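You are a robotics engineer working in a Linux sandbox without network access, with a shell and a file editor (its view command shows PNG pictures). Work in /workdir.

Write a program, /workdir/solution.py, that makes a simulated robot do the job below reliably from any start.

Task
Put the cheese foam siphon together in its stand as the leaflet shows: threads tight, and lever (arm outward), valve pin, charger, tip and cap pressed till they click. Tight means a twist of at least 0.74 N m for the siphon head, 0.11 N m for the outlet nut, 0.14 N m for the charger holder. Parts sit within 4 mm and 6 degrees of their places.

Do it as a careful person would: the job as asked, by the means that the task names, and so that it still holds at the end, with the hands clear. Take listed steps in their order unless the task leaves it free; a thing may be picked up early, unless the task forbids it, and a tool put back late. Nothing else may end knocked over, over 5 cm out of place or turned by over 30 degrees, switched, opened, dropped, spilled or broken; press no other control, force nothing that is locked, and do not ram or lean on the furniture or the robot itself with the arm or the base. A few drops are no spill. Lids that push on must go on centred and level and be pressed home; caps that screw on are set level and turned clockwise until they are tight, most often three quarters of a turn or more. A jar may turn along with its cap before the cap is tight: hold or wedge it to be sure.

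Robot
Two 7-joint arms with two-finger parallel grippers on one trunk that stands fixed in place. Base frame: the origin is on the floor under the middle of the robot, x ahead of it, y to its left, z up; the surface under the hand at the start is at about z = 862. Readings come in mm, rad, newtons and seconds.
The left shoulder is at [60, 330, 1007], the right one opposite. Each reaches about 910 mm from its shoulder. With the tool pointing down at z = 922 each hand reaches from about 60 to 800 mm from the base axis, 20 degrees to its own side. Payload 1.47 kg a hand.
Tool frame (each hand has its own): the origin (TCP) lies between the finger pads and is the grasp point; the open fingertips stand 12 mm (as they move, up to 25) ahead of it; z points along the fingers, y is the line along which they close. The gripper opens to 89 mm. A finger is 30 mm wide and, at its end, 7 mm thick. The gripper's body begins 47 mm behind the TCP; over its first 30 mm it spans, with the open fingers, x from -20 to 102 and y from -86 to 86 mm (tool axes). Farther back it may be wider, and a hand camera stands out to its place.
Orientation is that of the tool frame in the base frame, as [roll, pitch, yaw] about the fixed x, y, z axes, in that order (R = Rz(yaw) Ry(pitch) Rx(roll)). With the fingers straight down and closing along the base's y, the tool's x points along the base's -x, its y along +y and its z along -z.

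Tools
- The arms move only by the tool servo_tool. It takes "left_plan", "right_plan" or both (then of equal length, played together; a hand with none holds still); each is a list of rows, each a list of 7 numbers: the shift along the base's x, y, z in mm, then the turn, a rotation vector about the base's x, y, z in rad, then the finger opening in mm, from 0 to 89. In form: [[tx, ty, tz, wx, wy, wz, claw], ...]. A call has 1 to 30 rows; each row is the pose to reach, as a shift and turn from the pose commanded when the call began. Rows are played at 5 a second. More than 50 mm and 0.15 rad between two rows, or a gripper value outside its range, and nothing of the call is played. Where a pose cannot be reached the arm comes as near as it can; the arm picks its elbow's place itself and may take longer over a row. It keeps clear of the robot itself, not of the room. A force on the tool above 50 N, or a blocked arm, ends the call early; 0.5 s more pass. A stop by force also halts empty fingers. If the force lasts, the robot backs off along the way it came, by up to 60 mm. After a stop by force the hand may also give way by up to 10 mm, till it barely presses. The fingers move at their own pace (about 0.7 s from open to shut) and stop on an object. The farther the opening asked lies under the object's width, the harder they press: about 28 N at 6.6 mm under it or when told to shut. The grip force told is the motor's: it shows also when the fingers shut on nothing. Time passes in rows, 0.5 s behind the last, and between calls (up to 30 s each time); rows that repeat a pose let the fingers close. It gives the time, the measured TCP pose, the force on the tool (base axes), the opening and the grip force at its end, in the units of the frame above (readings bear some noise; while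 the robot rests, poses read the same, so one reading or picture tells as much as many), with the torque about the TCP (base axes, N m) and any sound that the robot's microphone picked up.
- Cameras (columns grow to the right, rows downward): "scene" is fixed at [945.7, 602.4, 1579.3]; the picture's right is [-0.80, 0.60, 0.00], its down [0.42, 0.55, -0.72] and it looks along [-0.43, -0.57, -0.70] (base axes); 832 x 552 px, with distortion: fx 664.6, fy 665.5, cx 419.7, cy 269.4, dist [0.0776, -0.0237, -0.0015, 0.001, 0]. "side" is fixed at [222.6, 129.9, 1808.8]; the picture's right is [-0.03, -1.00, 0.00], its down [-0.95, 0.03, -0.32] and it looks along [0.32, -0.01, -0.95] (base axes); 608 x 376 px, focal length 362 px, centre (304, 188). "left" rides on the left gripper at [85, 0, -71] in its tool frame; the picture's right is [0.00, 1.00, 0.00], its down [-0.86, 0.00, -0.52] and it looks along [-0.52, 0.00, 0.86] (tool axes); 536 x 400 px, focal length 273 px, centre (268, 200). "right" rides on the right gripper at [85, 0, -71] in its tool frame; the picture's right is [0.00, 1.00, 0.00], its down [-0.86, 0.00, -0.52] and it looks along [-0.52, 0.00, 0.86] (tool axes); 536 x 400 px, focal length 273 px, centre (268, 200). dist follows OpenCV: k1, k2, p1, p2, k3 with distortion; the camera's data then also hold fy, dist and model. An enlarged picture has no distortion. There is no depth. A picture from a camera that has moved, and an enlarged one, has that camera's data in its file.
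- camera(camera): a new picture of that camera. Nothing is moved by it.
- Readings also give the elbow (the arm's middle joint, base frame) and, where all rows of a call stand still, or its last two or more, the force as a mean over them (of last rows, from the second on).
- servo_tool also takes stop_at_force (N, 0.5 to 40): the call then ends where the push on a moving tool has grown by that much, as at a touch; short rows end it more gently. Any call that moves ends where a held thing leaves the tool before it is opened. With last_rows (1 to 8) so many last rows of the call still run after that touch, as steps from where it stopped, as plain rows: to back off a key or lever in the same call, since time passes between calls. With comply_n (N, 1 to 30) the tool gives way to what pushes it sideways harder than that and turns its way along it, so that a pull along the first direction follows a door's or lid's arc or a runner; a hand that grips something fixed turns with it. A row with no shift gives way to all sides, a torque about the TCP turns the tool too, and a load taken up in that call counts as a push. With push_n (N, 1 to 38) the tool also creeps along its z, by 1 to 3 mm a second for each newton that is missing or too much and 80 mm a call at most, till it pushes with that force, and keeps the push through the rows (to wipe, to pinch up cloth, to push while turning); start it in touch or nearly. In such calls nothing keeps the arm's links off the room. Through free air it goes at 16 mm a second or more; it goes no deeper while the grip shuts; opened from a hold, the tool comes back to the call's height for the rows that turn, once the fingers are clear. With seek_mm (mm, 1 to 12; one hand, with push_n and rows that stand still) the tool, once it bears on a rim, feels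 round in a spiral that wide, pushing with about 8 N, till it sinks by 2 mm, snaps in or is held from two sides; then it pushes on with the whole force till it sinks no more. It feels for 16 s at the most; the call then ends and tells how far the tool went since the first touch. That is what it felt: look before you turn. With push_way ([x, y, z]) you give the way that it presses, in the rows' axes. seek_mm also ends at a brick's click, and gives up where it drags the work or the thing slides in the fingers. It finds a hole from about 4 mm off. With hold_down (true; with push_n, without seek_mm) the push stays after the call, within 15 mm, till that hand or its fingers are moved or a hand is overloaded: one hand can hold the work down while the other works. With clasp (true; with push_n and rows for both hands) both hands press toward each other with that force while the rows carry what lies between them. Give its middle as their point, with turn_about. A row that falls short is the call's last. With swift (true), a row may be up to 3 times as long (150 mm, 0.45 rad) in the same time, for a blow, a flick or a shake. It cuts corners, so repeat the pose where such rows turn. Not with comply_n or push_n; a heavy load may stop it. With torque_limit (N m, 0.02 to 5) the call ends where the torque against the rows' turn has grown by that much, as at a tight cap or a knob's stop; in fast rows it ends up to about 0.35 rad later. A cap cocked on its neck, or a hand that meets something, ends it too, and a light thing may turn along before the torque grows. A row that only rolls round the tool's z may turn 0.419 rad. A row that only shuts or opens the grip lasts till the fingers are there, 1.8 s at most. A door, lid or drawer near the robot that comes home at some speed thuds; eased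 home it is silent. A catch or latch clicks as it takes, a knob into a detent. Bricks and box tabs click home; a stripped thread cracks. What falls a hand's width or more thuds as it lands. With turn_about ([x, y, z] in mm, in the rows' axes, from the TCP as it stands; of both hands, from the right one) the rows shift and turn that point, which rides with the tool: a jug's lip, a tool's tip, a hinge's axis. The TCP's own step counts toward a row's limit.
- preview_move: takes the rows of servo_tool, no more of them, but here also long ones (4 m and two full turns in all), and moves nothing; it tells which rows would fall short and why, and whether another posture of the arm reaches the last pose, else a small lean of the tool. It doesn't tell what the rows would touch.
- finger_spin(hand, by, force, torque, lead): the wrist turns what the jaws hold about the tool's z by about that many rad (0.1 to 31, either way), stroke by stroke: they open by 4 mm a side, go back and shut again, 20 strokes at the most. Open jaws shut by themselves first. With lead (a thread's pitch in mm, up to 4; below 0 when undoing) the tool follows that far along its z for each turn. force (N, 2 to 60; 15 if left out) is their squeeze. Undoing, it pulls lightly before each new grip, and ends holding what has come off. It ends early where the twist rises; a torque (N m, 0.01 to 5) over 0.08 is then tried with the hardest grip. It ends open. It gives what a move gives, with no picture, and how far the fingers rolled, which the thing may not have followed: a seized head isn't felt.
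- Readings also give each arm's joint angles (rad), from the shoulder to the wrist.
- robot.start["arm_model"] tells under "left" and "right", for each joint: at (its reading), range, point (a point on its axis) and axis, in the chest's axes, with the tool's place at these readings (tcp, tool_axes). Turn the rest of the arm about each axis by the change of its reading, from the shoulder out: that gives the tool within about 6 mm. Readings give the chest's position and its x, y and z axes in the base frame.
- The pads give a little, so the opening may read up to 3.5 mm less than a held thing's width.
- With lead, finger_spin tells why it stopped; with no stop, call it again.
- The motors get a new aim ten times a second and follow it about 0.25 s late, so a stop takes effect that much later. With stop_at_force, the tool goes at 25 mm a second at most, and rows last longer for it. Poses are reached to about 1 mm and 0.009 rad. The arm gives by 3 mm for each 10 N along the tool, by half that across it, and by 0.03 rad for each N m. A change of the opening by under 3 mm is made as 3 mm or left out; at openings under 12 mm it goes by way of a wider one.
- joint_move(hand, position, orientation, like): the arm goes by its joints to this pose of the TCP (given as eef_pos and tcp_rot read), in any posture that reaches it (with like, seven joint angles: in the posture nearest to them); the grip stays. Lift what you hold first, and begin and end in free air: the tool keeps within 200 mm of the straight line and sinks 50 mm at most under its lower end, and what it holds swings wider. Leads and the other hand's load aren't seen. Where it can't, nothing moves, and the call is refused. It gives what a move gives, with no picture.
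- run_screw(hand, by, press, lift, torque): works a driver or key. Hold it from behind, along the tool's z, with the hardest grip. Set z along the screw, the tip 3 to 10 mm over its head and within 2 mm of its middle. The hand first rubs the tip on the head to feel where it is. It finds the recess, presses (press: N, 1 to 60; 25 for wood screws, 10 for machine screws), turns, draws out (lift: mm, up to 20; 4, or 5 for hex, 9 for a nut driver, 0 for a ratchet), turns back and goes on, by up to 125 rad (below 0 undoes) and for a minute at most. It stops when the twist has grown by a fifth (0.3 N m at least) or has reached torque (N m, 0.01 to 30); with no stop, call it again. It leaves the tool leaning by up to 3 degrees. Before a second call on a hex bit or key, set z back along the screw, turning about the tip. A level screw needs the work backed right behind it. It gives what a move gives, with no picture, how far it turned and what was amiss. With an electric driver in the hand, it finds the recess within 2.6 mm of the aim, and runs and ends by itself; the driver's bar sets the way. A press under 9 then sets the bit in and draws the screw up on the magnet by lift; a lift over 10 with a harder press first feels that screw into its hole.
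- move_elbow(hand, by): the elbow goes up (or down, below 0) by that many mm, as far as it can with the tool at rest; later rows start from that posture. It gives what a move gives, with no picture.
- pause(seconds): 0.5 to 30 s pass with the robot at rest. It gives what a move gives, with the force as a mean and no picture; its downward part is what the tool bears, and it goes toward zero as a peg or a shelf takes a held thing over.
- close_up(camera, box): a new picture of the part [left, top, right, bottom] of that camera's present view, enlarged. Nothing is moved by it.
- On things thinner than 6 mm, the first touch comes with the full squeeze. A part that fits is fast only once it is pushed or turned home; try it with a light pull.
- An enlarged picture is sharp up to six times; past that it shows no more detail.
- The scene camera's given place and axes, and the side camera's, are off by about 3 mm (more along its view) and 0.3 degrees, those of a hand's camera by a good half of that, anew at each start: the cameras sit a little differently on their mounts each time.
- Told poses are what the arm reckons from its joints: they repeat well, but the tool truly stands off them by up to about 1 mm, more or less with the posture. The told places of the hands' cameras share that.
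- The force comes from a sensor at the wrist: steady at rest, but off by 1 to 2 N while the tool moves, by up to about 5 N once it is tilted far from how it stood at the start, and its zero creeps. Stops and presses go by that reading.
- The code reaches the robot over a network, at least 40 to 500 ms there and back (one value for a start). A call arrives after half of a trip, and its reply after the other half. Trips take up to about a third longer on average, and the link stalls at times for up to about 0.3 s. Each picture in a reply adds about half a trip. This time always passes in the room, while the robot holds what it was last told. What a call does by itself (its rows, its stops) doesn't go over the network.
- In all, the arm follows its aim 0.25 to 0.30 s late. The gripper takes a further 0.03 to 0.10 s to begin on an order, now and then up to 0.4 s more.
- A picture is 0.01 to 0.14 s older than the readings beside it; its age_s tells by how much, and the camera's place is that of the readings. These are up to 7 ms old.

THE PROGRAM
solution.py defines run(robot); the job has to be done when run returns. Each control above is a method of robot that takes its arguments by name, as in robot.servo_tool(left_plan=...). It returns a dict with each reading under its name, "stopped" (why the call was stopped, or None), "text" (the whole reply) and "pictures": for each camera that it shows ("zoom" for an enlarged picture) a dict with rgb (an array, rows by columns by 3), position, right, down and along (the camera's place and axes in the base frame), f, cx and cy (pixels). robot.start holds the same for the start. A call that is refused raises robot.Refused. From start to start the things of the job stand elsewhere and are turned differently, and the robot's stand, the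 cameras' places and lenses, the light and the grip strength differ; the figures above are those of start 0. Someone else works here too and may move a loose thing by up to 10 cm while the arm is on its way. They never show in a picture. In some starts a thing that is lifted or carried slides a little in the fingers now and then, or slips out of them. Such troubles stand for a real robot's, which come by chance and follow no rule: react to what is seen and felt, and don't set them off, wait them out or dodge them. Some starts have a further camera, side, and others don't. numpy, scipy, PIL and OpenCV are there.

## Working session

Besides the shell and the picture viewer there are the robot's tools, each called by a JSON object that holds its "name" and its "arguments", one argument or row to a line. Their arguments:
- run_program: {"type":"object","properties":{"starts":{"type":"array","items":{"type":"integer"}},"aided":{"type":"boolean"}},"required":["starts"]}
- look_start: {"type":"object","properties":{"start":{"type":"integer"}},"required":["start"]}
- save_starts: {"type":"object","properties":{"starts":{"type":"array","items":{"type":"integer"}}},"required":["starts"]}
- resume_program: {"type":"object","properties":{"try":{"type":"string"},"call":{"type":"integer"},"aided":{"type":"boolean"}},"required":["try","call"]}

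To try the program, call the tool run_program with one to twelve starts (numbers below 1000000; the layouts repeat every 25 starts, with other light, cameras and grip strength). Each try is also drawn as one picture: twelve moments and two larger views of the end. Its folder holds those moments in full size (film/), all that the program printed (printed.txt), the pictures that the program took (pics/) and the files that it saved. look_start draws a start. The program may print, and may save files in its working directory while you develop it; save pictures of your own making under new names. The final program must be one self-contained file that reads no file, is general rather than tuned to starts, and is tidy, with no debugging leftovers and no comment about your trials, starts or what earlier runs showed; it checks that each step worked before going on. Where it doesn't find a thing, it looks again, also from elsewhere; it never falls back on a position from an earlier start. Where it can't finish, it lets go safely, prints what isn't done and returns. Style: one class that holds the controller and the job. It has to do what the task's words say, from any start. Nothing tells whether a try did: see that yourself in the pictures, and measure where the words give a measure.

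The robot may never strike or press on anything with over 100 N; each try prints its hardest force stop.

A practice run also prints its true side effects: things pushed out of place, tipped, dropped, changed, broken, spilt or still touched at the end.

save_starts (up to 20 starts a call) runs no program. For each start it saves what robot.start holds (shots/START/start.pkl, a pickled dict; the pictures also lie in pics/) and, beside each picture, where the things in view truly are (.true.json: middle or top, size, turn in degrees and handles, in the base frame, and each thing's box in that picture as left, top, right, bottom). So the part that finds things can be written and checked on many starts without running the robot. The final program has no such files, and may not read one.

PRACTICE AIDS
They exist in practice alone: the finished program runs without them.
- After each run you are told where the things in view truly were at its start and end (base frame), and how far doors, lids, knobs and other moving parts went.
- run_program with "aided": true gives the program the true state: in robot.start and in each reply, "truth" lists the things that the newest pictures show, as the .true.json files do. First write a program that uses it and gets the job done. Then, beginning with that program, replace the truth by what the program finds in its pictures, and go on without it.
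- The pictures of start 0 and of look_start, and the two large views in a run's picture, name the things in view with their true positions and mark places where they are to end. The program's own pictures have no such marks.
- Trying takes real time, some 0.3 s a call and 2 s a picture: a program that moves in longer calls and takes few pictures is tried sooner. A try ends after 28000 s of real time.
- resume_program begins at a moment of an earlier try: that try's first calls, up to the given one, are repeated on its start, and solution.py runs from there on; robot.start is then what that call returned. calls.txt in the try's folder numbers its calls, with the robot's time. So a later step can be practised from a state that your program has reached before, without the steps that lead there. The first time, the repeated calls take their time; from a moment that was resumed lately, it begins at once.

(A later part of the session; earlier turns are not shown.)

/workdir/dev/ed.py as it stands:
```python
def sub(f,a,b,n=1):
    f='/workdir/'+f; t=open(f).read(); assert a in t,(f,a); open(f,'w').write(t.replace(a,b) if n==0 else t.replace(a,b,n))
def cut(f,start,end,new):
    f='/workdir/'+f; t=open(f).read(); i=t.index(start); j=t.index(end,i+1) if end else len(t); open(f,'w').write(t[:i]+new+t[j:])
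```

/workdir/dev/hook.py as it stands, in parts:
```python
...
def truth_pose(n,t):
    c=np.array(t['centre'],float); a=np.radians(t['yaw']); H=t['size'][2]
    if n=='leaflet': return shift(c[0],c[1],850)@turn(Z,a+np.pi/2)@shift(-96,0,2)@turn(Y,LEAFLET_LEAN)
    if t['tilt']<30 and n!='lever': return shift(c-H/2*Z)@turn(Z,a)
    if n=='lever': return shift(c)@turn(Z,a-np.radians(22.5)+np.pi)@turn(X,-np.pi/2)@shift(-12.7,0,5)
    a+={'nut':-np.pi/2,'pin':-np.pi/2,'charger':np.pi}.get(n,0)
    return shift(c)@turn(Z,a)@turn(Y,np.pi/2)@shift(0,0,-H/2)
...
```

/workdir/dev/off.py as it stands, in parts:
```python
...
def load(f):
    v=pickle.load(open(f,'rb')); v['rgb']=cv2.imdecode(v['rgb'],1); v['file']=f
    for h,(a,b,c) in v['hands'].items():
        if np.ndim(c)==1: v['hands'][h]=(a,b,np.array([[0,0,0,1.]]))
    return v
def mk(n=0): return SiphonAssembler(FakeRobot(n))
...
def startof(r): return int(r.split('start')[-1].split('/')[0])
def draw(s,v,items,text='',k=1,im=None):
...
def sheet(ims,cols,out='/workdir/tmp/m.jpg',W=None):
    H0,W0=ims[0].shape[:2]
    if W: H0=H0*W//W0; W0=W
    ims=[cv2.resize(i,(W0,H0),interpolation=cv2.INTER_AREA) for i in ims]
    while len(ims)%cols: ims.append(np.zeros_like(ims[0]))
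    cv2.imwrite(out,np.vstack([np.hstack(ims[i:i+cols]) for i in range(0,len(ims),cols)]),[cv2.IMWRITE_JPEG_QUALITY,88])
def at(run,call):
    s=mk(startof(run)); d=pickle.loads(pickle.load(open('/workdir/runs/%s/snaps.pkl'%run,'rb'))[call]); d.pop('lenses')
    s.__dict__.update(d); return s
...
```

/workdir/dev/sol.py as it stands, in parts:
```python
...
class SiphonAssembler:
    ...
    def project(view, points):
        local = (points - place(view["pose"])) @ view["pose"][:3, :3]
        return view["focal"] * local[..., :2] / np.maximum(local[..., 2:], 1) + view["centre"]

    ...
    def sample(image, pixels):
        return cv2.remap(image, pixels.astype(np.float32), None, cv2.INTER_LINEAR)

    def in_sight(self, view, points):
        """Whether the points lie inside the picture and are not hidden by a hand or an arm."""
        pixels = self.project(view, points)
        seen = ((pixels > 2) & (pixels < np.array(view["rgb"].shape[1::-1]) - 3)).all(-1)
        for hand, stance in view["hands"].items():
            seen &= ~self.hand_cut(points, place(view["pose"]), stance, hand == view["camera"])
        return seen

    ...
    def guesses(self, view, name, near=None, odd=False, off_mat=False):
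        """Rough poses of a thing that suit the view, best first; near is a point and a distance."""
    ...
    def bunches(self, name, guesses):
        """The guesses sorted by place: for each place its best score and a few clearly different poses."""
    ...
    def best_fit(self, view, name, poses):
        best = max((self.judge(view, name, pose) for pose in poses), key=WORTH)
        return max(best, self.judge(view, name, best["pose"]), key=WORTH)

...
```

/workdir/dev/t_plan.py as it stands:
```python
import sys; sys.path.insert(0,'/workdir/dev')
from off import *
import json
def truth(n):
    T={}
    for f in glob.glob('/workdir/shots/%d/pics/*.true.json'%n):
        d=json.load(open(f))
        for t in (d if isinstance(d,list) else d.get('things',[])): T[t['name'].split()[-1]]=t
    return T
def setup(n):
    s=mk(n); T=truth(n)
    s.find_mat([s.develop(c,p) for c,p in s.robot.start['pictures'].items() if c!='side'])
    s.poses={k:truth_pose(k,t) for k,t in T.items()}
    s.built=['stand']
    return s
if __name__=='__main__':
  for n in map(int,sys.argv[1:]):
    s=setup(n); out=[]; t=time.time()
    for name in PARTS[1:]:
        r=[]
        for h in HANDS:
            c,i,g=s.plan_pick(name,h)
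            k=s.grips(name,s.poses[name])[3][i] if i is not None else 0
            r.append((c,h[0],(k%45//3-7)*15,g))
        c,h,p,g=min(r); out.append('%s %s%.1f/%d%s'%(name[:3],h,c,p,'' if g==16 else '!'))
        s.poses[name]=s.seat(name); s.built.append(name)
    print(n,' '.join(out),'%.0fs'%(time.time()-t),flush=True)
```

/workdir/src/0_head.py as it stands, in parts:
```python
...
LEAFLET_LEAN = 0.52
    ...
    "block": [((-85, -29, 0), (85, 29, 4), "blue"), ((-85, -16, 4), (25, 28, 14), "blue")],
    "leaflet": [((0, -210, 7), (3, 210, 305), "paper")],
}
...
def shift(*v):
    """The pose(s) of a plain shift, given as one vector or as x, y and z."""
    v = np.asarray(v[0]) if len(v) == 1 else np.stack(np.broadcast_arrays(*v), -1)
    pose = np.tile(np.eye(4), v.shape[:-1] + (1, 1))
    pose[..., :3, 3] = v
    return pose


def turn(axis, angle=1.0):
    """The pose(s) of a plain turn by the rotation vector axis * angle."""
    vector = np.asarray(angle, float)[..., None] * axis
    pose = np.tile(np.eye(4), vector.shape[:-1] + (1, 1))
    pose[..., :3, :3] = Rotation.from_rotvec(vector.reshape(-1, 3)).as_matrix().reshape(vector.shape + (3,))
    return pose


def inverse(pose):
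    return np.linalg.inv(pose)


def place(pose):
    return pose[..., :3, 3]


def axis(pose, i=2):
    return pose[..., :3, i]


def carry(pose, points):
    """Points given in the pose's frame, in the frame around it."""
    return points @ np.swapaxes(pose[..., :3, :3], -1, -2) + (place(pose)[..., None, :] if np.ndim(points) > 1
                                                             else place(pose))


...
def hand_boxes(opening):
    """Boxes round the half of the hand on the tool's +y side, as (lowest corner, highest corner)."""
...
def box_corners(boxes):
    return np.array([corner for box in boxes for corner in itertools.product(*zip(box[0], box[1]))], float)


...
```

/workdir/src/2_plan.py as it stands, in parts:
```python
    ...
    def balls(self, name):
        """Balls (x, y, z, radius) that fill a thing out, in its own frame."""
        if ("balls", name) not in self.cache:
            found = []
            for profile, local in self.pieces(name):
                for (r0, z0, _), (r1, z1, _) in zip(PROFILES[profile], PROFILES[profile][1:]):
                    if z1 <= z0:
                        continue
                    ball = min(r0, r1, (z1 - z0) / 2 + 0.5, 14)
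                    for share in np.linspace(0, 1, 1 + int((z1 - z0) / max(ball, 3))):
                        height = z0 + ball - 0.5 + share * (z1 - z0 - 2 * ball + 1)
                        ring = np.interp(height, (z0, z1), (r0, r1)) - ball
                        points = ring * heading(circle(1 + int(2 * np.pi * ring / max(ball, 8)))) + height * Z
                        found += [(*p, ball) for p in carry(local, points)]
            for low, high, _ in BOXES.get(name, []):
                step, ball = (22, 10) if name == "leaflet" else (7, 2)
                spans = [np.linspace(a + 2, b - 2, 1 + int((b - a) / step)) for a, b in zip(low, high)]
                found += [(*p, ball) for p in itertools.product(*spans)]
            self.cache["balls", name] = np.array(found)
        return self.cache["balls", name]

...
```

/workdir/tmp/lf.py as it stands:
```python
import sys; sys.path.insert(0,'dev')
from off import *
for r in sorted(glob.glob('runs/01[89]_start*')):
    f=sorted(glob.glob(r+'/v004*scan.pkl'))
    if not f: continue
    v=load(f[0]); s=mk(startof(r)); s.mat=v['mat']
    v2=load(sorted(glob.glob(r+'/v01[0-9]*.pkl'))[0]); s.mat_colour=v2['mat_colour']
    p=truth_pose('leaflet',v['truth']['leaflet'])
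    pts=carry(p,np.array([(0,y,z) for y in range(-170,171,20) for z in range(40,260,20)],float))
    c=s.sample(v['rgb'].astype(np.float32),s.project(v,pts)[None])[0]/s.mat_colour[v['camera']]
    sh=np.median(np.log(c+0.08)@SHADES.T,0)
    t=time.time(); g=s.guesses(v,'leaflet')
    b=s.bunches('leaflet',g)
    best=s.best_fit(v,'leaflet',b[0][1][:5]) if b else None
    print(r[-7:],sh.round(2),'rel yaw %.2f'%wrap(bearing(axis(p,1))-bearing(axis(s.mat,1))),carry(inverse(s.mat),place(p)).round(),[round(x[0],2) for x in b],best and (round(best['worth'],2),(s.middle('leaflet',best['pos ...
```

```bash
cd /workdir && grep -v '^The siphon' tmp/dry.txt | sed 's/| [a-z]* [lr][012]\.[0-9]\/[-0-9]* /./g' | cut -c1-380 | head -40; pgrep -af dry.py
```

```text
1 [491. -41.] ....| lev r3.5/-75 ......calls 369 81s
0 ...........calls 359 82s
2 [518. -85.] .......| cha r8.4/75! ~cha r1.8/1090 ....calls 395 78s
3 ....| lev r4.1/75 ......calls 358 81s
5 [480. -24.] ....| lev r11.9/90! ~lev r4.6/910 | lev l3.0/90 ......calls 392 82s
4 ~pin l3.2/90 ...........calls 357 92s
7 ....| lev r5.9/-75! ......calls 361 55s
Not fitted: charger, holder, tip, cap
6 ....| lev r3.5/90 ..| cha -inf/0! ~cha -inf/0! FAIL-make_room calls 240 64s
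8 ~cap r1.6/0 [504.  60.] ....| lev -inf/0! ~lev l6.2/90! .......calls 405 84s
9 ~nut r2.2/90 [513. -77.] .......| cha r8.6/-60! ~cha r3.8/910 ..| tip r3.9/-90 .calls 396 93s
10 .....| pin -inf/0! ~pin r2.1/-90 ......calls 375 70s
11 ~bot r1.7/985 ~hol r2.7/1090 [510. -68.] ...........calls 391 93s
12 ...........calls 350 77s
13 ...........calls 350 64s
```

```bash
cd /workdir && grep -nE "charger|stop by|50 N" runs/019_start31/printed.txt | grep -v "stops so far.*touch" | tr -s ' ' | sed 's/np\.[a-z0-9]*//g' | awk '/charger/||n++<8' | cut -c1-210 | head -32
```

```text
17: NOT seen charger v19 worth 0.52 score 0.37 shown 0.70 [ 496.3 -214.5 870.7] err [-146.4 126.8 11.7] tilt 90/90
25: seen charger v38 worth 1.04 score 0.75 shown 1.00 [ 641.8 -343.8 857.9] err [-0.9 -2.6 -1.1] tilt 89/90
26: > examine charger True 
59: > plan_pick charger ((1.729444742443449), 'right', (522), 16) 
463:===== charger call 437 real 2139
464: > plan_pick charger ((1.6802884101186912), 'right', (4752), 16) 
468: seen charger v110 worth 1.03 score 0.74 shown 1.00 [ 643.6 -342.2 862.1] err [ 0.9 -1. 3. ] tilt 92/90
469:#442 t845 pick<fetch r 1.2,0.6,-29.4 r0.01 c34 -> 628.7,-358.6,909.9 F -0.5,0.5,0.1 M -0.06,-0.07,0.01 w34.9 g0 (1s) stops so far: 1, the hardest at 50 N stopped in row 1 (right hand): the force on the tool
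470: seen charger v111 worth 1.14 score 0.82 shown 1.00 [ 643.9 -341.9 862.5] err [ 1.2 -0.7 3.5] tilt 92/90
471:#444 t846 pick<fetch r 0.8,0.5,-10.4 r0.01 c34 -> 628.8,-358.1,899.1 F -0.4,0.2,-0.1 M -0.03,-0.04,0 w34.9 g0 (2s) stops so far: 1, the hardest at 50 N
472:#445 t848 pick<fetch r 0.7,0,-16.6 r0.01 c34 stop=6 -> 629.7,-357.8,882.8 F -0.8,1.5,1.1 M -0.19,-0.11,0.02 w34.9 g0 (2s) stops so far: 1, the hardest at 50 N
473:#446 t850 pick<fetch r -0.2,-0.3,-3.3 r0.01 c34 stop=5 -> 629.4,-358.8,879.6 F -0.7,0.5,-0.1 M -0.07,-0.07,-0.01 w34.9 g0 (2s) stops so far: 1, the hardest at 50 N
474:#447 t851 pick<fetch r 0,0,0 r0.00 c0 -> 629.5,-358.8,879.5 F -0.5,0.4,-0.4 M -0.04,-0.07,0 w18.1 g28 (2s) stops so far: 1, the hardest at 50 N
475:#448 t852 pick<fetch r 0,0,60 r0.00 c0 -> 629.3,-359.1,939 F -0.3,0.2,-1 M -0.03,-0.02,0 w18.1 g28 (3s) stops so far: 1, the hardest at 50 N
476: > pick charger True 
477: > fetch charger right 
478:#449 t856 line_up<set_in r jm [ 348. -85. 1191.] q [ 0.2 0.2 -0. 1.7 1.2 2.4 1. ] stops so far: 1, the hardest at 50 N
479:#450 t858 line_up<set_in r jm [ 447. -1. 1141.] q [0.2 0.7 0. 1.2 1.3 2.3 1.2] stops so far: 1, the hardest at 50 N
483: measure charger [112, 113, 114] score 0.58 part moved [-2.7 0.74 0.48] [ 0. -0. 0.] siphon moved [ 1.02 0.2 -0.48] [-0.] offset [ 3.68 -0.73 -24.88] [-0.01 0. 0. ] err [ 0.7 -1.4 -0.7] tilt 0/0 err [ 0.8 -
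485: > line_up charger True 
487: > lower charger True 
488: truth charger [433.0, 11.0, 1075.0] yaw -145.0 tilt 1 [1042.0, 1108.0]
493: > set_in charger True 
498: measure charger [115, 116] score 0.59 part moved [-0.82 0.1 0.72] [-0.01 0.01 -0. ] siphon moved [-0.99 -0.04 0.44] [0.] offset [ 0.16 0.14 -0.27] [ 0.01 -0.01 0. ] err [ 0.7 -0.8 0.2] tilt 1/1 err [-0.1 -
499: > sits charger True 
500: truth charger [433.0, 10.0, 1068.0] yaw -145.0 tilt 1 [1035.0, 1100.0]
501: > install charger True 
706: truth charger [434.0, 11.0, 1068.0] yaw -145.0 tilt 0 [1035.0, 1100.0]
```

```bash
cd /workdir; grep "^#44[0-2]" runs/019_start31/printed.txt | cut -c1-520; cat > tmp/l6.py <<'E'
import sys; sys.path.insert(0,'dev')
from off import *
r='runs/019_start31'; s=at('019_start31',437)
v=load(glob.glob(r+'/v004*')[0]); b=s.bunches('leaflet',s.guesses(v,'leaflet')); L=s.best_fit(v,'leaflet',b[0][1][:5])['pose']
pickle.dump(L,open('tmp/L31.pkl','wb'))
C=s.poses['charger']; flat=L@turn(Y,-LEAFLET_LEAN)
print('leaflet origin',place(L),'charger ends in leaflet flat frame',carry(inverse(flat),carry(C,np.array([[0,0,0.],[0,0,65]]))))
ims=[]
for i in (38,110,111):
    v=load(glob.glob(r+'/v%03d*'%i)[0]); ims.append(draw(s,v,[('leaflet',L,(0,0,255)),('charger',C,(0,255,0)),(np.array([(0,y,7.) for y in range(-210,210,2)]),L,(0,0,255))],str(i)))
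sheet(ims,3,W=460)
E
python3 tmp/l6.py
```

```text
#440 t843 pick<fetch r jm [ 628. -360.  931.] q [-0.   0.4 -0.   1.7 -0.   1.1 -0.9] 
#442 t845 pick<fetch r 1.2,0.6,-29.4 r0.01 c34 -> 628.7,-358.6,909.9 F -0.5,0.5,0.1 M -0.06,-0.07,0.01 w34.9 g0 (1s) stops so far: 1, the hardest at 50 N stopped in row 1 (right hand): the force on the tool passed its limit at 50 N (the readings are from after the stop); the commanded pose is now the measured one
leaflet origin [ 741.1  -240.49  851.  ] charger ends in leaflet flat frame [[  -0.93 -112.08    4.45]
 [   2.   -176.99    2.47]]
```

View /workdir/tmp/m.jpg

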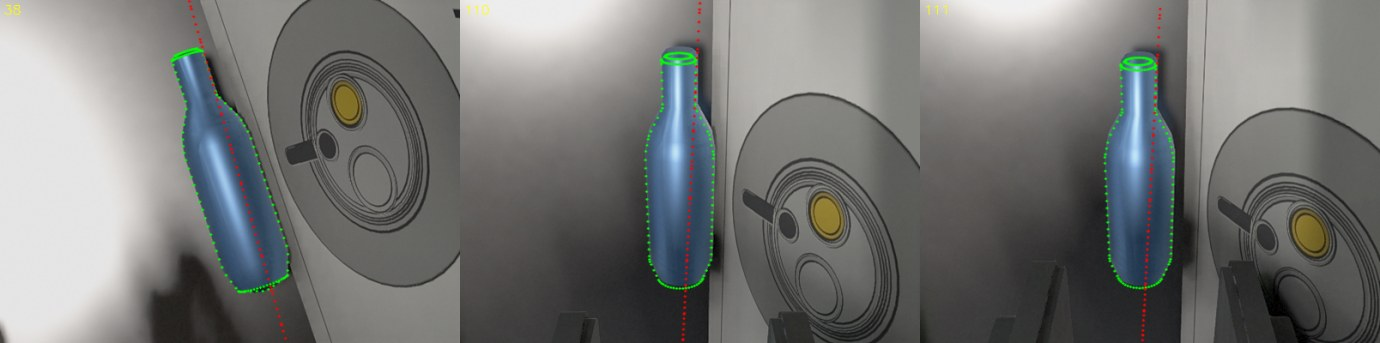

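```bash
cd /workdir && cat > tmp/l7.py <<'E'
import sys; sys.path.insert(0,'dev')
from off import *
r='runs/019_start31'; last=None
for f in sorted(glob.glob(r+'/v*.pkl')):
    v=pickle.load(open(f,'rb')); t=v['truth'].get('leaflet')
    if t and (t['centre'],t['yaw'])!=last: print(f[-24:],t); last=(t['centre'],t['yaw'])
s=at('019_start31',441); L=pickle.load(open('tmp/L31.pkl','rb'))
tool=s.tool('right')
for dz in (0,-10,-21,-30,-51):
    T=shift(dz*Z)@tool; c=carry(inverse(L)@T,np.r_[box_corners(hand_boxes(34)),box_corners(hand_boxes(34))*(1,-1,1)])[:,0].reshape(2,-1,8).max((0,2)); print(dz,c.round())
E
python3 tmp/l7.py | cut -c1-330
```

```text
art31/v004_left_scan.pkl {'name': 'leaflet', 'centre': [811.0, -308.0, 983.0], 'size': [420.0, 193.0, 265.0], 'yaw': -131.0, 'tilt': 0, 'foot_top_z': [850.0, 1115.0]}
1/v111_right_charger.pkl {'name': 'leaflet', 'centre': [813.0, -310.0, 983.0], 'size': [420.0, 193.0, 265.0], 'yaw': -131.0, 'tilt': 0, 'foot_top_z': [850.0, 1115.0]}
1/v112_right_charger.pkl {'name': 'leaflet', 'centre': [823.0, -316.0, 983.0], 'size': [420.0, 193.0, 265.0], 'yaw': -129.0, 'tilt': 0, 'foot_top_z': [850.0, 1115.0]}
0 [ -3.  -3.  -9.  -2.  -5.  -8. -20. -51. -52. -70.]
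-10 [  2.   2.  -4.   3.  -0.  -3. -15. -46. -47. -65.]
-21 [  8.   7.   2.   9.   5.   3.  -9. -41. -42. -59.]
-30 [ 12.  12.   6.  13.  10.   7.  -5. -36. -37. -55.]
-51 [ 23.  22.  17.  24.  20.  18.   6. -26. -27. -44.]
```

```bash
cd /workdir; cat > tmp/l8.py <<'E'
import sys; sys.path.insert(0,'dev')
from off import *
xs=np.arange(-14,14.1,.5); acc={k:np.zeros((len(xs),len(xs))) for k in 'bt'}; n={k:0 for k in 'bt'}
for r in sorted(glob.glob('runs/01[89]_start*')):
    s=mk(startof(r))
    for f in sorted(glob.glob(r+'/v0[0-3]*.pkl'))[3:]:
        if not('scan' in f or 'leaflet' in f): continue
        v=load(f); t=v['truth']['leaflet']; F=shift(*t['centre'][:2],850)@turn(Z,np.radians(t['yaw'])+np.pi/2)
        g=cv2.GaussianBlur(np.log(v['rgb'].mean(2).astype(np.float32)+15),(0,0),1); g=np.hypot(cv2.Sobel(g,-1,1,0),cv2.Sobel(g,-1,0,1))
        for k,(x0,z0) in dict(b=(-94,4),t=(57,264)).items():
            ys=np.arange(-120,121,8.); P=carry(F,np.c_[x0+0*ys,ys,z0+0*ys]); ok=s.in_sight(v,P)
            if ok.sum()<10: continue
            D=xs[:,None,None]*axis(F,0)+xs[None,:,None]*Z
            a=s.sample(g,s.project(v,D.reshape(-1,1,3)+P[ok])).mean(1).reshape(len(xs),-1); acc[k]+=a/a.max(); n[k]+=1
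for k,(x0,z0) in dict(b=(-94,4),t=(57,264)).items():
    a=cv2.GaussianBlur(acc[k],(0,0),2); i,j=np.unravel_index(a.argmax(),a.shape); print(k,n[k],x0+xs[i],z0+xs[j],[(z0+xs[j],x0+xs[a[:,j].argmax()]) for j in(20,24,28,32)])
E
python3 tmp/l8.py | sed 's/np.float64//g'
```

```text
b 56 -105.5 18.0 [((0.0), (-95.5)), ((2.0), (-97.0)), ((4.0), (-98.0)), ((6.0), (-99.5))]
t 33 46.0 254.0 [((260.0), (43.0)), ((262.0), (43.0)), ((264.0), (43.0)), ((266.0), (43.0))]
```

```bash
cd /workdir && python3 - <<'E'
import sys; sys.path.insert(0,'dev')
from ed import *
sub('src/0_head.py','((0, -210, 7), (3, 210, 305), "paper")','((0, -210, 1), (3, 210, 305), "paper")')
sub('dev/hook.py','shift(-96,0,2)','shift(-95.5,0,0)')
sub('src/2_plan.py','''                step, ball = (22, 10) if name == "leaflet" else (7, 2)
                spans = [np.linspace(a + 2, b - 2, 1 + int((b - a) / step)) for a, b in zip(low, high)]
''','''                step, ball = (16, 12) if name == "leaflet" else (7, 2)
                spans = [np.linspace(a + ball, b - ball, 1 + int((b - a) / step)) for a, b in zip(low, high)]
''')
E
dev/mk e7; python3 tmp/lf.py | sed 's/np.float64//g' | grep -oE "^start..|\(\([01]\.[0-9]*\), array.*\)\)" | paste -sd' ' | sed 's/array//g' | tr -s ' '; timeout 500 dev/dryall 6 18 14 15 16 17 19
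```

```text
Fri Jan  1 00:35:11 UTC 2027
start26 ((1.41), ([-4., -2., -2.])) start29 ((1.42), ([-6., -0., 1.])) start34 ((1.37), ([ 1., 8., -6.])) start35 ((1.51), ([-6., 1., -2.])) start27 ((1.27), ([-2., -3., 1.])) start30 ((1.37), ([-0., 4., 3.])) start31 ((1.33), ([-1., -1., 0.])) start33 ((1.38), ([ 0., -4., -4.])) start34 ((1.36), ([ 4., 3., -9.])) start35 ((1.51), ([-5., 2., -2.])) start38 ((1.41), ([-3., 1., 5.])) start39 ((1.39), ([ 1., -2., -3.])) start40 ((1.37), ([-5., -0., 3.])) start42 ((1.34), ([ 3., -3., -0.])) start43 ((1.23), ([-7., -0., 2.])) start44 ((1.37), ([ 1., -5., 1.]))
18 ~cap r1.4/0 [468.  12.] ....| lev -inf/0! ~lev r5.9/60 .....| tip r5.5/90 .calls 405 84s
6 ....| lev r3.5/90 ..| cha -inf/0! ~cha r11.7/-90! ....calls 386 85s
14 [475. -26.] ....| lev -inf/0! ~lev r4.9/1105 ...| cha l3.8/-90 ...calls 394 85s
15 ~gas r1.2/0 ~nut r2.0/-90 [504.  70.] ...........calls 396 98s
16 ~hea r2.2/-15 [544. 142.] .......| cha r3.3/105 .| tip l3.3/90 .calls 408 65s
Not fitted: lever, pin, nut, charger, holder, tip, cap
17 ~hol l1.8/-90 ~tip l2.0/-90 ~cap r2.4/0 [445. -75.] ....| lev -inf/0! ~lev -inf/0! FAIL-make_room calls 175 52s
19 ....| lev r4.0/-90! ......calls 348 85s
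```

```bash
cd /workdir && grep -E "lever" runs/019_start42/printed.txt | tr -s ' ' | sed 's/np\.[a-z0-9]*//g' | cut -c1-140 | head -24; dev/mk e7
```

```text
 seen lever v23 worth 0.93 score 0.67 shown 1.00 [821. 57. 864.5] err [ 6. -0.3 -3.5] tilt 94/93
 > plan_pick lever (inf, None, None, None) 
 > plan_pick lever ((7.617730050524265), 'right', (3888), 16) 
~~~~~ lever call 53 real 305
 > plan_pick lever ((7.617730050524265), 'right', (3888), 16) 
 seen lever v32 worth 0.91 score 0.65 shown 0.72 [817.2 56.3 867.8] err [ 2.2 -1. -0.2] tilt 92/93
 seen lever v33 worth 0.71 score 0.61 shown 0.51 [817.3 56.4 867.2] err [ 2.3 -0.9 -0.8] tilt 90/93
 > pick lever True 
 > put_down lever True 
 truth lever [500.0, 139.0, 868.0] yaw 19.0 tilt 93 [857.0, 878.0]
 > relay lever True 
===== lever call 290 real 1174
 > plan_pick lever ((2.043737326398194), 'right', (4896), 16) 
 seen lever v68 worth 0.90 score 0.65 shown 0.74 [501.2 136.9 865.9] err [ 0.9 -0.9 -2.1] tilt 91/93
 seen lever v69 worth 0.71 score 0.56 shown 0.62 [501.9 135.9 865.3] err [ 1.6 -1.8 -2.7] tilt 90/93
 > pick lever True 
 > fetch lever right 
 measure lever [70, 71, 72] score 0.52 part moved [ 1.68 -1.93 -0.49] [0.01 0.01 0.02] siphon moved [0.01 0.08 0.15] [-0.] offset [ -1.38 2.
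 > line_up lever True 
 > lower lever True 
 truth lever [478.0, -82.0, 1032.0] yaw 81.0 tilt 1 [1017.0, 1047.0]
 > set_in lever True 
 > press lever True 
 truth lever [477.0, -85.0, 1031.0] yaw 70.0 tilt 0 [1016.0, 1046.0]
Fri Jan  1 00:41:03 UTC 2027
```

{"name": "run_program", "arguments": {
  "starts": [30,31,33,35,40,42,43,44],
  "aided": true
}}

```text
start 30: the program did not end by itself; ended at 110 s after 79 calls; force stops 0; side effects: none; picture: runs/021_start30/film.png
truly, at the start (base frame, mm): siphon stand middle [513.0, 6.0, 881.0], turned -142.0 degrees; siphon bottle middle [616.0, -84.0, 934.0], turned 100.0 degrees; neck sieve middle [394.0, 79.0, 871.0], turned -178.0 degrees; head gasket middle [734.0, 32.0, 867.0], turned 93.0 degrees; siphon head middle [792.0, 165.0, 884.0], turned -62.0 degrees; siphon lever middle [508.0, -236.0, 868.0], turned -56.0 degrees; brass valve pin middle [647.0, 32.0, 866.0], turned -172.0 degrees; outlet nut middle [685.0, 249.0, 873.0], turned 4.0 degrees; gas charger middle [318.0, -43.0, 871.0], turned 21.0 degrees; charger holder middle [394.0, -117.0, 875.0], turned -171.0 degrees; foam tip middle [558.0, 158.0, 871.0], turned 21.0 degrees; tip cap middle [614.0, 170.0, 871.0], turned -71.0 degrees; small drying block middle [453.0, -228.0, 878.0], turned -130.0 degrees
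truly, at the end (base frame, mm): siphon stand middle [513.0, 6.0, 881.0], turned -142.0 degrees; siphon bottle middle [616.0, -84.0, 934.0], turned 100.0 degrees; neck sieve middle [394.0, 79.0, 871.0], turned -178.0 degrees; head gasket middle [734.0, 32.0, 867.0], turned 93.0 degrees; siphon head middle [792.0, 165.0, 884.0], turned -62.0 degrees; siphon lever middle [508.0, -236.0, 868.0], turned -56.0 degrees; brass valve pin middle [647.0, 32.0, 866.0], turned -172.0 degrees; outlet nut middle [685.0, 249.0, 873.0], turned 4.0 degrees; gas charger middle [318.0, -43.0, 871.0], turned 21.0 degrees; charger holder middle [394.0, -117.0, 875.0], turned -171.0 degrees; foam tip middle [558.0, 158.0, 871.0], turned 21.0 degrees; tip cap middle [614.0, 170.0, 871.0], turned -71.0 degrees; small drying block middle [453.0, -228.0, 878.0], turned -130.0 degrees; leaflet middle [801.0, -245.0, 983.0], turned -146.0 degrees
0.    5. 1001.] q [ 0.6  0.   0.1  1.9 -0.2  1.  -2.3] 
   seen stand v43 worth 0.87 score 0.48 shown 1.00 [514.9   5.1 879.6] err [ 1.9 -0.9 -1.4] tilt 0/0
#63 t75 calibrate<prepare l jm [ 508.   64. 1002.] q [ 0.4  0.3 -0.   1.6  0.4  1.5 -2.2] 
#64 t77 calibrate<prepare l jm [569.  99. 942.] q [ 0.   0.7  0.1  1.4  0.9  1.7 -2.2] 
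   seen stand v44 worth 1.07 score 0.59 shown 1.00 [514.1   4.6 880.6] err [ 1.1 -1.4 -0.4] tilt 0/0
#66 t79 calibrate<prepare l jm [ 570.   99. 1013.] q [-0.   0.6  0.1  1.4  0.9  1.8 -2.1] 
#67 t82 calibrate<prepare l jm [510.  44. 962.] q [ 0.4  0.5  0.   1.4  0.3  1.6 -0.1] 
#68 t86 calibrate<prepare l jm [ 500.  -18. 1003.] q [ 0.8  0.3 -0.   1.5 -0.2  1.4  1.9] 
   seen stand v45 worth 1.00 score 0.55 shown 1.00 [513.8   6.3 880.5] err [ 0.8  0.3 -0.5] tilt 0/0
  > calibrate left True  [ 0.    0.58 -0.99]
#70 t89 park<prepare l jm [ 367.  498. 1157.] q [-0.5 -0.4 -0.   1.9 -0.   1.7  0. ] 
#71 t92 calibrate<prepare r jm [ 517.    8. 1007.] q [ 0.6  0.3  0.   1.5 -0.   1.3  0.1] 
   seen stand v46 worth 0.87 score 0.48 shown 1.00 [512.2   4.1 877.2] err [-0.8 -1.9 -3.8] tilt 0/0
#73 t97 calibrate<prepare r jm [ 479.    4. 1002.] q [ 0.5  0.1  0.2  1.9 -0.2  1.  -2.3] 
   seen stand v47 worth 0.94 score 0.52 shown 1.00 [517.3   7.4 877.4] err [ 4.3  1.4 -3.6] tilt 0/0
#75 t102 calibrate<prepare r jm [492. -32. 998.] q [ 0.4 -0.1  0.1  2.1  0.2  0.7  1.5] 
   seen stand v48 worth 1.03 score 0.57 shown 1.00 [512.5  10.  876.8] err [-0.5  4.  -4.2] tilt 0/0
#77 t108 calibrate<prepare r jm [ 480.  -95. 1182.] q [ 0.2 -0.4 -0.   2.2  1.1  1.1 -1.9] 
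#78 t110 calibrate<prepare r jm [480. -95. 946.] q [ 0.3 -0.1 -0.   2.5  1.5  0.9 -2.6] 
   seen stand v49 worth 1.08 score 0.59 shown 1.00 [515.9   7.3 877.8] err [ 2.9  1.3 -3.2] tilt 0/0
  > calibrate right True  [ 2.58 -1.05 -3.79]
  > plan_pick sieve (np.float64(1.6083200395441941), 'left', np.int64(2698), 16)  
  > plan_pick gasket (np.float64(3.1660864671324607), 'left', np.int64(2410), 16)  
  > plan_pick lever (np.float64(2.5839699009771397), 'right', np.int64(4896), 16)  
  > plan_pick pin (np.float64(3.42714446191424), 'left', np.int64(4896), 16)  
  > plan_pick charger (np.float64(1.748547103134771), 'right', np.int64(5922), 16)  
  > plan_pick holder (np.float64(1.5188015715401055), 'right', np.int64(522), 16)  
  > plan_pick tip (np.float64(1.8928022887566538), 'left', np.int64(522), 16)  
  > plan_pick cap (np.float64(1.675966983882953), 'left', np.int64(2698), 16)

start 31: the program ran to its end; ended at 1115 s after 630 calls; force stops 0; side effects: none; picture: runs/021_start31/film.png
truly, at the start (base frame, mm): siphon stand middle [445.0, 1.0, 881.0], turned -31.0 degrees; siphon bottle middle [732.0, -44.0, 934.0], turned -9.0 degrees; neck sieve middle [669.0, -139.0, 871.0], turned -133.0 degrees; head gasket middle [525.0, -85.0, 867.0], turned 46.0 degrees; siphon head middle [667.0, 37.0, 884.0], turned -17.0 degrees; siphon lever middle [624.0, -107.0, 868.0], turned -151.0 degrees; brass valve pin middle [557.0, -52.0, 866.0], turned 143.0 degrees; outlet nut middle [625.0, -223.0, 873.0], turned -78.0 degrees; gas charger middle [642.0, -342.0, 859.0], turned -42.0 degrees; charger holder middle [430.0, -204.0, 875.0], turned 112.0 degrees; foam tip middle [350.0, -203.0, 871.0], turned 137.0 degrees; tip cap middle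 [605.0, -25.0, 871.0], turned -54.0 degrees; small drying block middle [476.0, -264.0, 878.0], turned -135.0 degrees
truly, at the end (base frame, mm): siphon stand middle [445.0, 1.0, 881.0], turned -30.0 degrees; siphon bottle middle [444.0, 1.0, 942.0], turned 28.0 degrees; neck sieve middle [444.0, 1.0, 1010.0], turned -112.0 degrees; head gasket middle [445.0, 0.0, 1018.0], turned 50.0 degrees; siphon head middle [444.0, 1.0, 1025.0], turned 139.0 degrees; siphon lever middle [468.0, 24.0, 1031.0], turned 139.0 degrees; brass valve pin middle [457.0, -10.0, 1050.0], turned -73.0 degrees; outlet nut middle [457.0, -10.0, 1057.0], turned -170.0 degrees; gas charger middle [433.0, 10.0, 1067.0], turned 99.0 degrees; charger holder middle [433.0, 11.0, 1074.0], turned -35.0 degrees; foam tip middle [457.0, -10.0, 1088.0], turned -41.0 degrees; tip cap middle [457.0, -10.0, 1106.0], turned -111.0 degrees; small drying block middle [476.0, -264.0, 878.0], turned -135.0 degrees
] yaw -111.0 tilt 0 [1097.0, 1115.0]
real 2080 s, in calls 1599 s, cpu 247 s, pictures 125, 883 MB

start 33: the program ran to its end; ended at 1454 s after 783 calls; force stops 0; side effects: none; picture: runs/021_start33/film.png
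truly, at the start (base frame, mm): siphon stand middle [697.0, -13.0, 881.0], turned 58.0 degrees; siphon bottle middle [534.0, 283.0, 934.0], turned 171.0 degrees; neck sieve middle [489.0, -201.0, 871.0], turned 80.0 degrees; head gasket middle [583.0, 196.0, 867.0], turned -114.0 degrees; siphon head middle [669.0, 219.0, 884.0], turned -179.0 degrees; siphon lever middle [655.0, 108.0, 868.0], turned -51.0 degrees; brass valve pin middle [570.0, -208.0, 866.0], turned -33.0 degrees; outlet nut middle [504.0, -266.0, 873.0], turned 84.0 degrees; gas charger middle [685.0, 116.0, 871.0], turned 71.0 degrees; charger holder middle [641.0, -171.0, 875.0], turned -98.0 degrees; foam tip middle [551.0, -75.0, 871.0], turned -157.0 degrees; tip cap middle [533.0, 15.0, 871.0], turned 135.0 degrees; small drying block middle [723.0, -200.0, 878.0], turned -90.0 degrees
truly, at the end (base frame, mm): siphon stand middle [509.0, 75.0, 881.0], turned 58.0 degrees; siphon bottle middle [509.0, 74.0, 942.0], turned 160.0 degrees; neck sieve middle [509.0, 74.0, 1010.0], turned 111.0 degrees; head gasket middle [508.0, 74.0, 1018.0], turned -111.0 degrees; siphon head middle [509.0, 74.0, 1025.0], turned -4.0 degrees; siphon lever middle [503.0, 41.0, 1031.0], turned -6.0 degrees; brass valve pin middle [492.0, 75.0, 1050.0], turned -155.0 degrees; outlet nut middle [492.0, 75.0, 1057.0], turned -145.0 degrees; gas charger middle [524.0, 73.0, 1067.0], turned -45.0 degrees; charger holder middle [524.0, 73.0, 1074.0], turned -58.0 degrees; foam tip middle [492.0, 75.0, 1088.0], turned 176.0 degrees; tip cap middle [492.0, 75.0, 1104.0], turned 175.0 degrees
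0] yaw 175.0 tilt 0 [1095.0, 1113.0]
real 2439 s, in calls 1968 s, cpu 311 s, pictures 149, 888 MB

start 35: the program ran to its end; ended at 1326 s after 844 calls; force stops 0; side effects: none; picture: runs/021_start35/film.png
truly, at the start (base frame, mm): siphon stand middle [517.0, 92.0, 881.0], turned -167.0 degrees; siphon bottle middle [485.0, 235.0, 934.0], turned -145.0 degrees; neck sieve middle [493.0, 366.0, 871.0], turned 92.0 degrees; head gasket middle [406.0, -26.0, 867.0], turned 19.0 degrees; siphon head middle [587.0, 298.0, 884.0], turned 101.0 degrees; siphon lever middle [627.0, 72.0, 868.0], turned 152.0 degrees; brass valve pin middle [496.0, -17.0, 866.0], turned -142.0 degrees; outlet nut middle [401.0, 141.0, 873.0], turned 65.0 degrees; gas charger middle [652.0, 220.0, 871.0], turned 141.0 degrees; charger holder middle [489.0, -83.0, 875.0], turned 3.0 degrees; foam tip middle [414.0, -172.0, 871.0], turned -139.0 degrees; tip cap middle [382.0, 250.0, 871.0], turned 14.0 degrees; small drying block middle [623.0, -100.0, 878.0], turned -90.0 degrees
truly, at the end (base frame, mm): siphon stand middle [517.0, 92.0, 881.0], turned -167.0 degrees; siphon bottle middle [517.0, 91.0, 942.0], turned -140.0 degrees; neck sieve middle [517.0, 92.0, 1010.0], turned 53.0 degrees; head gasket middle [518.0, 91.0, 1018.0], turned 24.0 degrees; siphon head middle [517.0, 91.0, 1025.0], turned -124.0 degrees; siphon lever middle [491.0, 112.0, 1031.0], turned -122.0 degrees; brass valve pin middle [527.0, 106.0, 1050.0], turned -86.0 degrees; outlet nut middle [527.0, 106.0, 1057.0], turned -34.0 degrees; gas charger middle [509.0, 79.0, 1067.0], turned 53.0 degrees; charger holder middle [509.0, 79.0, 1074.0], turned -99.0 degrees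; foam tip middle [527.0, 106.0, 1088.0], turned 54.0 degrees; tip cap middle [527.0, 106.0, 1104.0], turned 84.0 degrees
.0] yaw 84.0 tilt 0 [1095.0, 1113.0]
real 2385 s, in calls 1932 s, cpu 288 s, pictures 208, 810 MB

start 40: the program ran to its end; ended at 635 s after 326 calls; force stops 0; side effects: siphon lever is still touched; picture: runs/021_start40/film.png
truly, at the start (base frame, mm): siphon stand middle [694.0, 209.0, 881.0], turned 2.0 degrees; siphon bottle middle [813.0, 92.0, 934.0], turned -77.0 degrees; neck sieve middle [539.0, -39.0, 871.0], turned 59.0 degrees; head gasket middle [551.0, 84.0, 867.0], turned -136.0 degrees; siphon head middle [632.0, 17.0, 884.0], turned -77.0 degrees; siphon lever middle [282.0, -63.0, 874.0], turned -70.0 degrees; brass valve pin middle [376.0, -21.0, 866.0], turned 86.0 degrees; outlet nut middle [509.0, 33.0, 873.0], turned 155.0 degrees; gas charger middle [332.0, -71.0, 871.0], turned -99.0 degrees; charger holder middle [466.0, -72.0, 875.0], turned -46.0 degrees; foam tip middle [387.0, -121.0, 871.0], turned 127.0 degrees; tip cap middle [755.0, -7.0, 871.0], turned -167.0 degrees; small drying block middle [476.0, -193.0, 878.0], turned -135.0 degrees
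truly, at the end (base frame, mm): siphon stand middle [510.0, 74.0, 881.0], turned 2.0 degrees; siphon bottle middle [511.0, 74.0, 942.0], turned -41.0 degrees; neck sieve middle [512.0, 74.0, 1010.0], turned 95.0 degrees; head gasket middle [511.0, 74.0, 1018.0], turned -101.0 degrees; siphon head middle [511.0, 74.0, 1025.0], turned 122.0 degrees; siphon lever middle [393.0, -501.0, 1135.0], turned 105.0 degrees; brass valve pin middle [376.0, -21.0, 866.0], turned 86.0 degrees; outlet nut middle [313.0, -128.0, 873.0], turned 150.0 degrees; gas charger middle [332.0, -71.0, 871.0], turned -99.0 degrees; charger holder middle [466.0, -72.0, 875.0], turned -46.0 degrees; foam tip middle [387.0, -121.0, 871.0], turned 127.0 degrees; tip cap middle [755.0, -7.0, 871.0], turned -167.0 degrees; small drying block middle [476.0, -193.0, 878.0], turned -135.0 degrees
71.0] yaw -167.0 tilt 0 [862.0, 880.0]
real 1192 s, in calls 708 s, cpu 250 s, pictures 73, 951 MB

start 42: the program ran to its end; ended at 517 s after 313 calls; force stops 0; side effects: none; picture: runs/021_start42/film.png
truly, at the start (base frame, mm): siphon stand middle [671.0, 95.0, 881.0], turned -130.0 degrees; siphon bottle middle [833.0, 157.0, 934.0], turned 92.0 degrees; neck sieve middle [460.0, 56.0, 871.0], turned 106.0 degrees; head gasket middle [655.0, 296.0, 867.0], turned 99.0 degrees; siphon head middle [770.0, 263.0, 884.0], turned -43.0 degrees; siphon lever middle [816.0, 58.0, 868.0], turned -50.0 degrees; brass valve pin middle [314.0, -59.0, 866.0], turned -18.0 degrees; outlet nut middle [595.0, 220.0, 873.0], turned -60.0 degrees; gas charger middle [501.0, -223.0, 876.0], turned -21.0 degrees; charger holder middle [427.0, -80.0, 875.0], turned -34.0 degrees;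 foam tip middle [569.0, 58.0, 871.0], turned 55.0 degrees; tip cap middle [634.0, -8.0, 871.0], turned -83.0 degrees; small drying block middle [554.0, -161.0, 878.0], turned -127.0 degrees
truly, at the end (base frame, mm): siphon stand middle [464.0, -67.0, 881.0], turned -101.0 degrees; siphon bottle middle [465.0, -68.0, 942.0], turned 75.0 degrees; neck sieve middle [465.0, -68.0, 1010.0], turned 90.0 degrees; head gasket middle [466.0, -67.0, 1018.0], turned 46.0 degrees; siphon head middle [465.0, -68.0, 1025.0], turned 40.0 degrees; siphon lever middle [816.0, 58.0, 868.0], turned -50.0 degrees; brass valve pin middle [314.0, -59.0, 866.0], turned -18.0 degrees; outlet nut middle [595.0, 220.0, 873.0], turned -60.0 degrees; gas charger middle [501.0, -223.0, 876.0], turned -21.0 degrees; charger holder middle [362.0, 8.0, 875.0], turned 59.0 degrees; foam tip middle [500.0, 145.0, 871.0], turned 117.0 degrees; tip cap middle [634.0, -8.0, 871.0], turned -83.0 degrees
, 871.0] yaw -83.0 tilt 0 [862.0, 880.0]
real 889 s, in calls 652 s, cpu 93 s, pictures 78, 695 MB

start 43: the program ran to its end; ended at 523 s after 288 calls; force stops 0; side effects: none; picture: runs/021_start43/film.png
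truly, at the start (base frame, mm): siphon stand middle [537.0, -18.0, 881.0], turned -94.0 degrees; siphon bottle middle [430.0, 227.0, 934.0], turned -11.0 degrees; neck sieve middle [553.0, 118.0, 871.0], turned -81.0 degrees; head gasket middle [474.0, 117.0, 867.0], turned -37.0 degrees; siphon head middle [616.0, 224.0, 884.0], turned -59.0 degrees; siphon lever middle [748.0, 6.0, 856.0], turned -37.0 degrees; brass valve pin middle [520.0, -112.0, 866.0], turned 47.0 degrees; outlet nut middle [448.0, -250.0, 873.0], turned -148.0 degrees; gas charger middle [451.0, -116.0, 871.0], turned -175.0 degrees; charger holder middle [663.0, 12.0, 875.0], turned -20.0 degrees; foam tip middle [686.0, -292.0, 871.0], turned 155.0 degrees; tip cap middle [435.0, -39.0, 871.0], turned 145.0 degrees; small drying block middle [623.0, -200.0, 878.0], turned -90.0 degrees
truly, at the end (base frame, mm): siphon stand middle [466.0, -2.0, 881.0], turned -95.0 degrees; siphon bottle middle [466.0, -1.0, 942.0], turned -11.0 degrees; neck sieve middle [465.0, -1.0, 1010.0], turned -99.0 degrees; head gasket middle [465.0, -2.0, 1018.0], turned -57.0 degrees; siphon head middle [466.0, -1.0, 1025.0], turned 84.0 degrees; siphon lever middle [748.0, 6.0, 856.0], turned -37.0 degrees; brass valve pin middle [520.0, -112.0, 866.0], turned 47.0 degrees; outlet nut middle [448.0, -250.0, 873.0], turned -148.0 degrees; gas charger middle [451.0, -116.0, 871.0], turned -175.0 degrees; charger holder middle [398.0, 181.0, 875.0], turned 120.0 degrees; foam tip middle [686.0, -292.0, 871.0], turned 155.0 degrees; tip cap middle [400.0, -167.0, 871.0], turned 127.0 degrees
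871.0] yaw 127.0 tilt 0 [862.0, 880.0]
real 1025 s, in calls 591 s, cpu 206 s, pictures 73, 924 MB

start 44: the program ran to its end; ended at 297 s after 226 calls; force stops 0; side effects: none; picture: runs/021_start44/film.png
truly, at the start (base frame, mm): siphon stand middle [513.0, -29.0, 881.0], turned -137.0 degrees; siphon bottle middle [615.0, -105.0, 934.0], turned -2.0 degrees; neck sieve middle [602.0, 93.0, 871.0], turned 43.0 degrees; head gasket middle [523.0, 146.0, 867.0], turned -81.0 degrees; siphon head middle [671.0, 46.0, 884.0], turned 9.0 degrees; siphon lever middle [370.0, -230.0, 870.0], turned 45.0 degrees; brass valve pin middle [350.0, -143.0, 866.0], turned 93.0 degrees; outlet nut middle [414.0, 87.0, 873.0], turned -37.0 degrees; gas charger middle [559.0, -188.0, 871.0], turned 17.0 degrees; charger holder middle [285.0, -142.0, 875.0], turned -44.0 degrees; foam tip middle [433.0, -83.0, 871.0], turned -25.0 degrees; tip cap middle [374.0, -12.0, 871.0], turned 37.0 degrees; small drying block middle [427.0, -202.0, 878.0], turned -132.0 degrees
truly, at the end (base frame, mm): siphon stand middle [482.0, 28.0, 881.0], turned -137.0 degrees; siphon bottle middle [647.0, -242.0, 881.0], turned -34.0 degrees; neck sieve middle [602.0, 93.0, 871.0], turned 43.0 degrees; head gasket middle [523.0, 146.0, 867.0], turned -81.0 degrees; siphon head middle [671.0, 46.0, 884.0], turned 9.0 degrees; siphon lever middle [370.0, -230.0, 870.0], turned 45.0 degrees; brass valve pin middle [350.0, -143.0, 866.0], turned 93.0 degrees; outlet nut middle [414.0, 87.0, 873.0], turned -37.0 degrees; gas charger middle [559.0, -188.0, 871.0], turned 17.0 degrees; charger holder middle [285.0, -142.0, 875.0], turned -44.0 degrees; foam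 tip middle [433.0, -83.0, 871.0], turned -25.0 degrees; tip cap middle [374.0, -12.0, 871.0], turned 37.0 degrees; small drying block middle [427.0, -202.0, 878.0], turned -132.0 degrees
 871.0] yaw 37.0 tilt 0 [862.0, 880.0]
real 603 s, in calls 316 s, cpu 115 s, pictures 121, 801 MB
```

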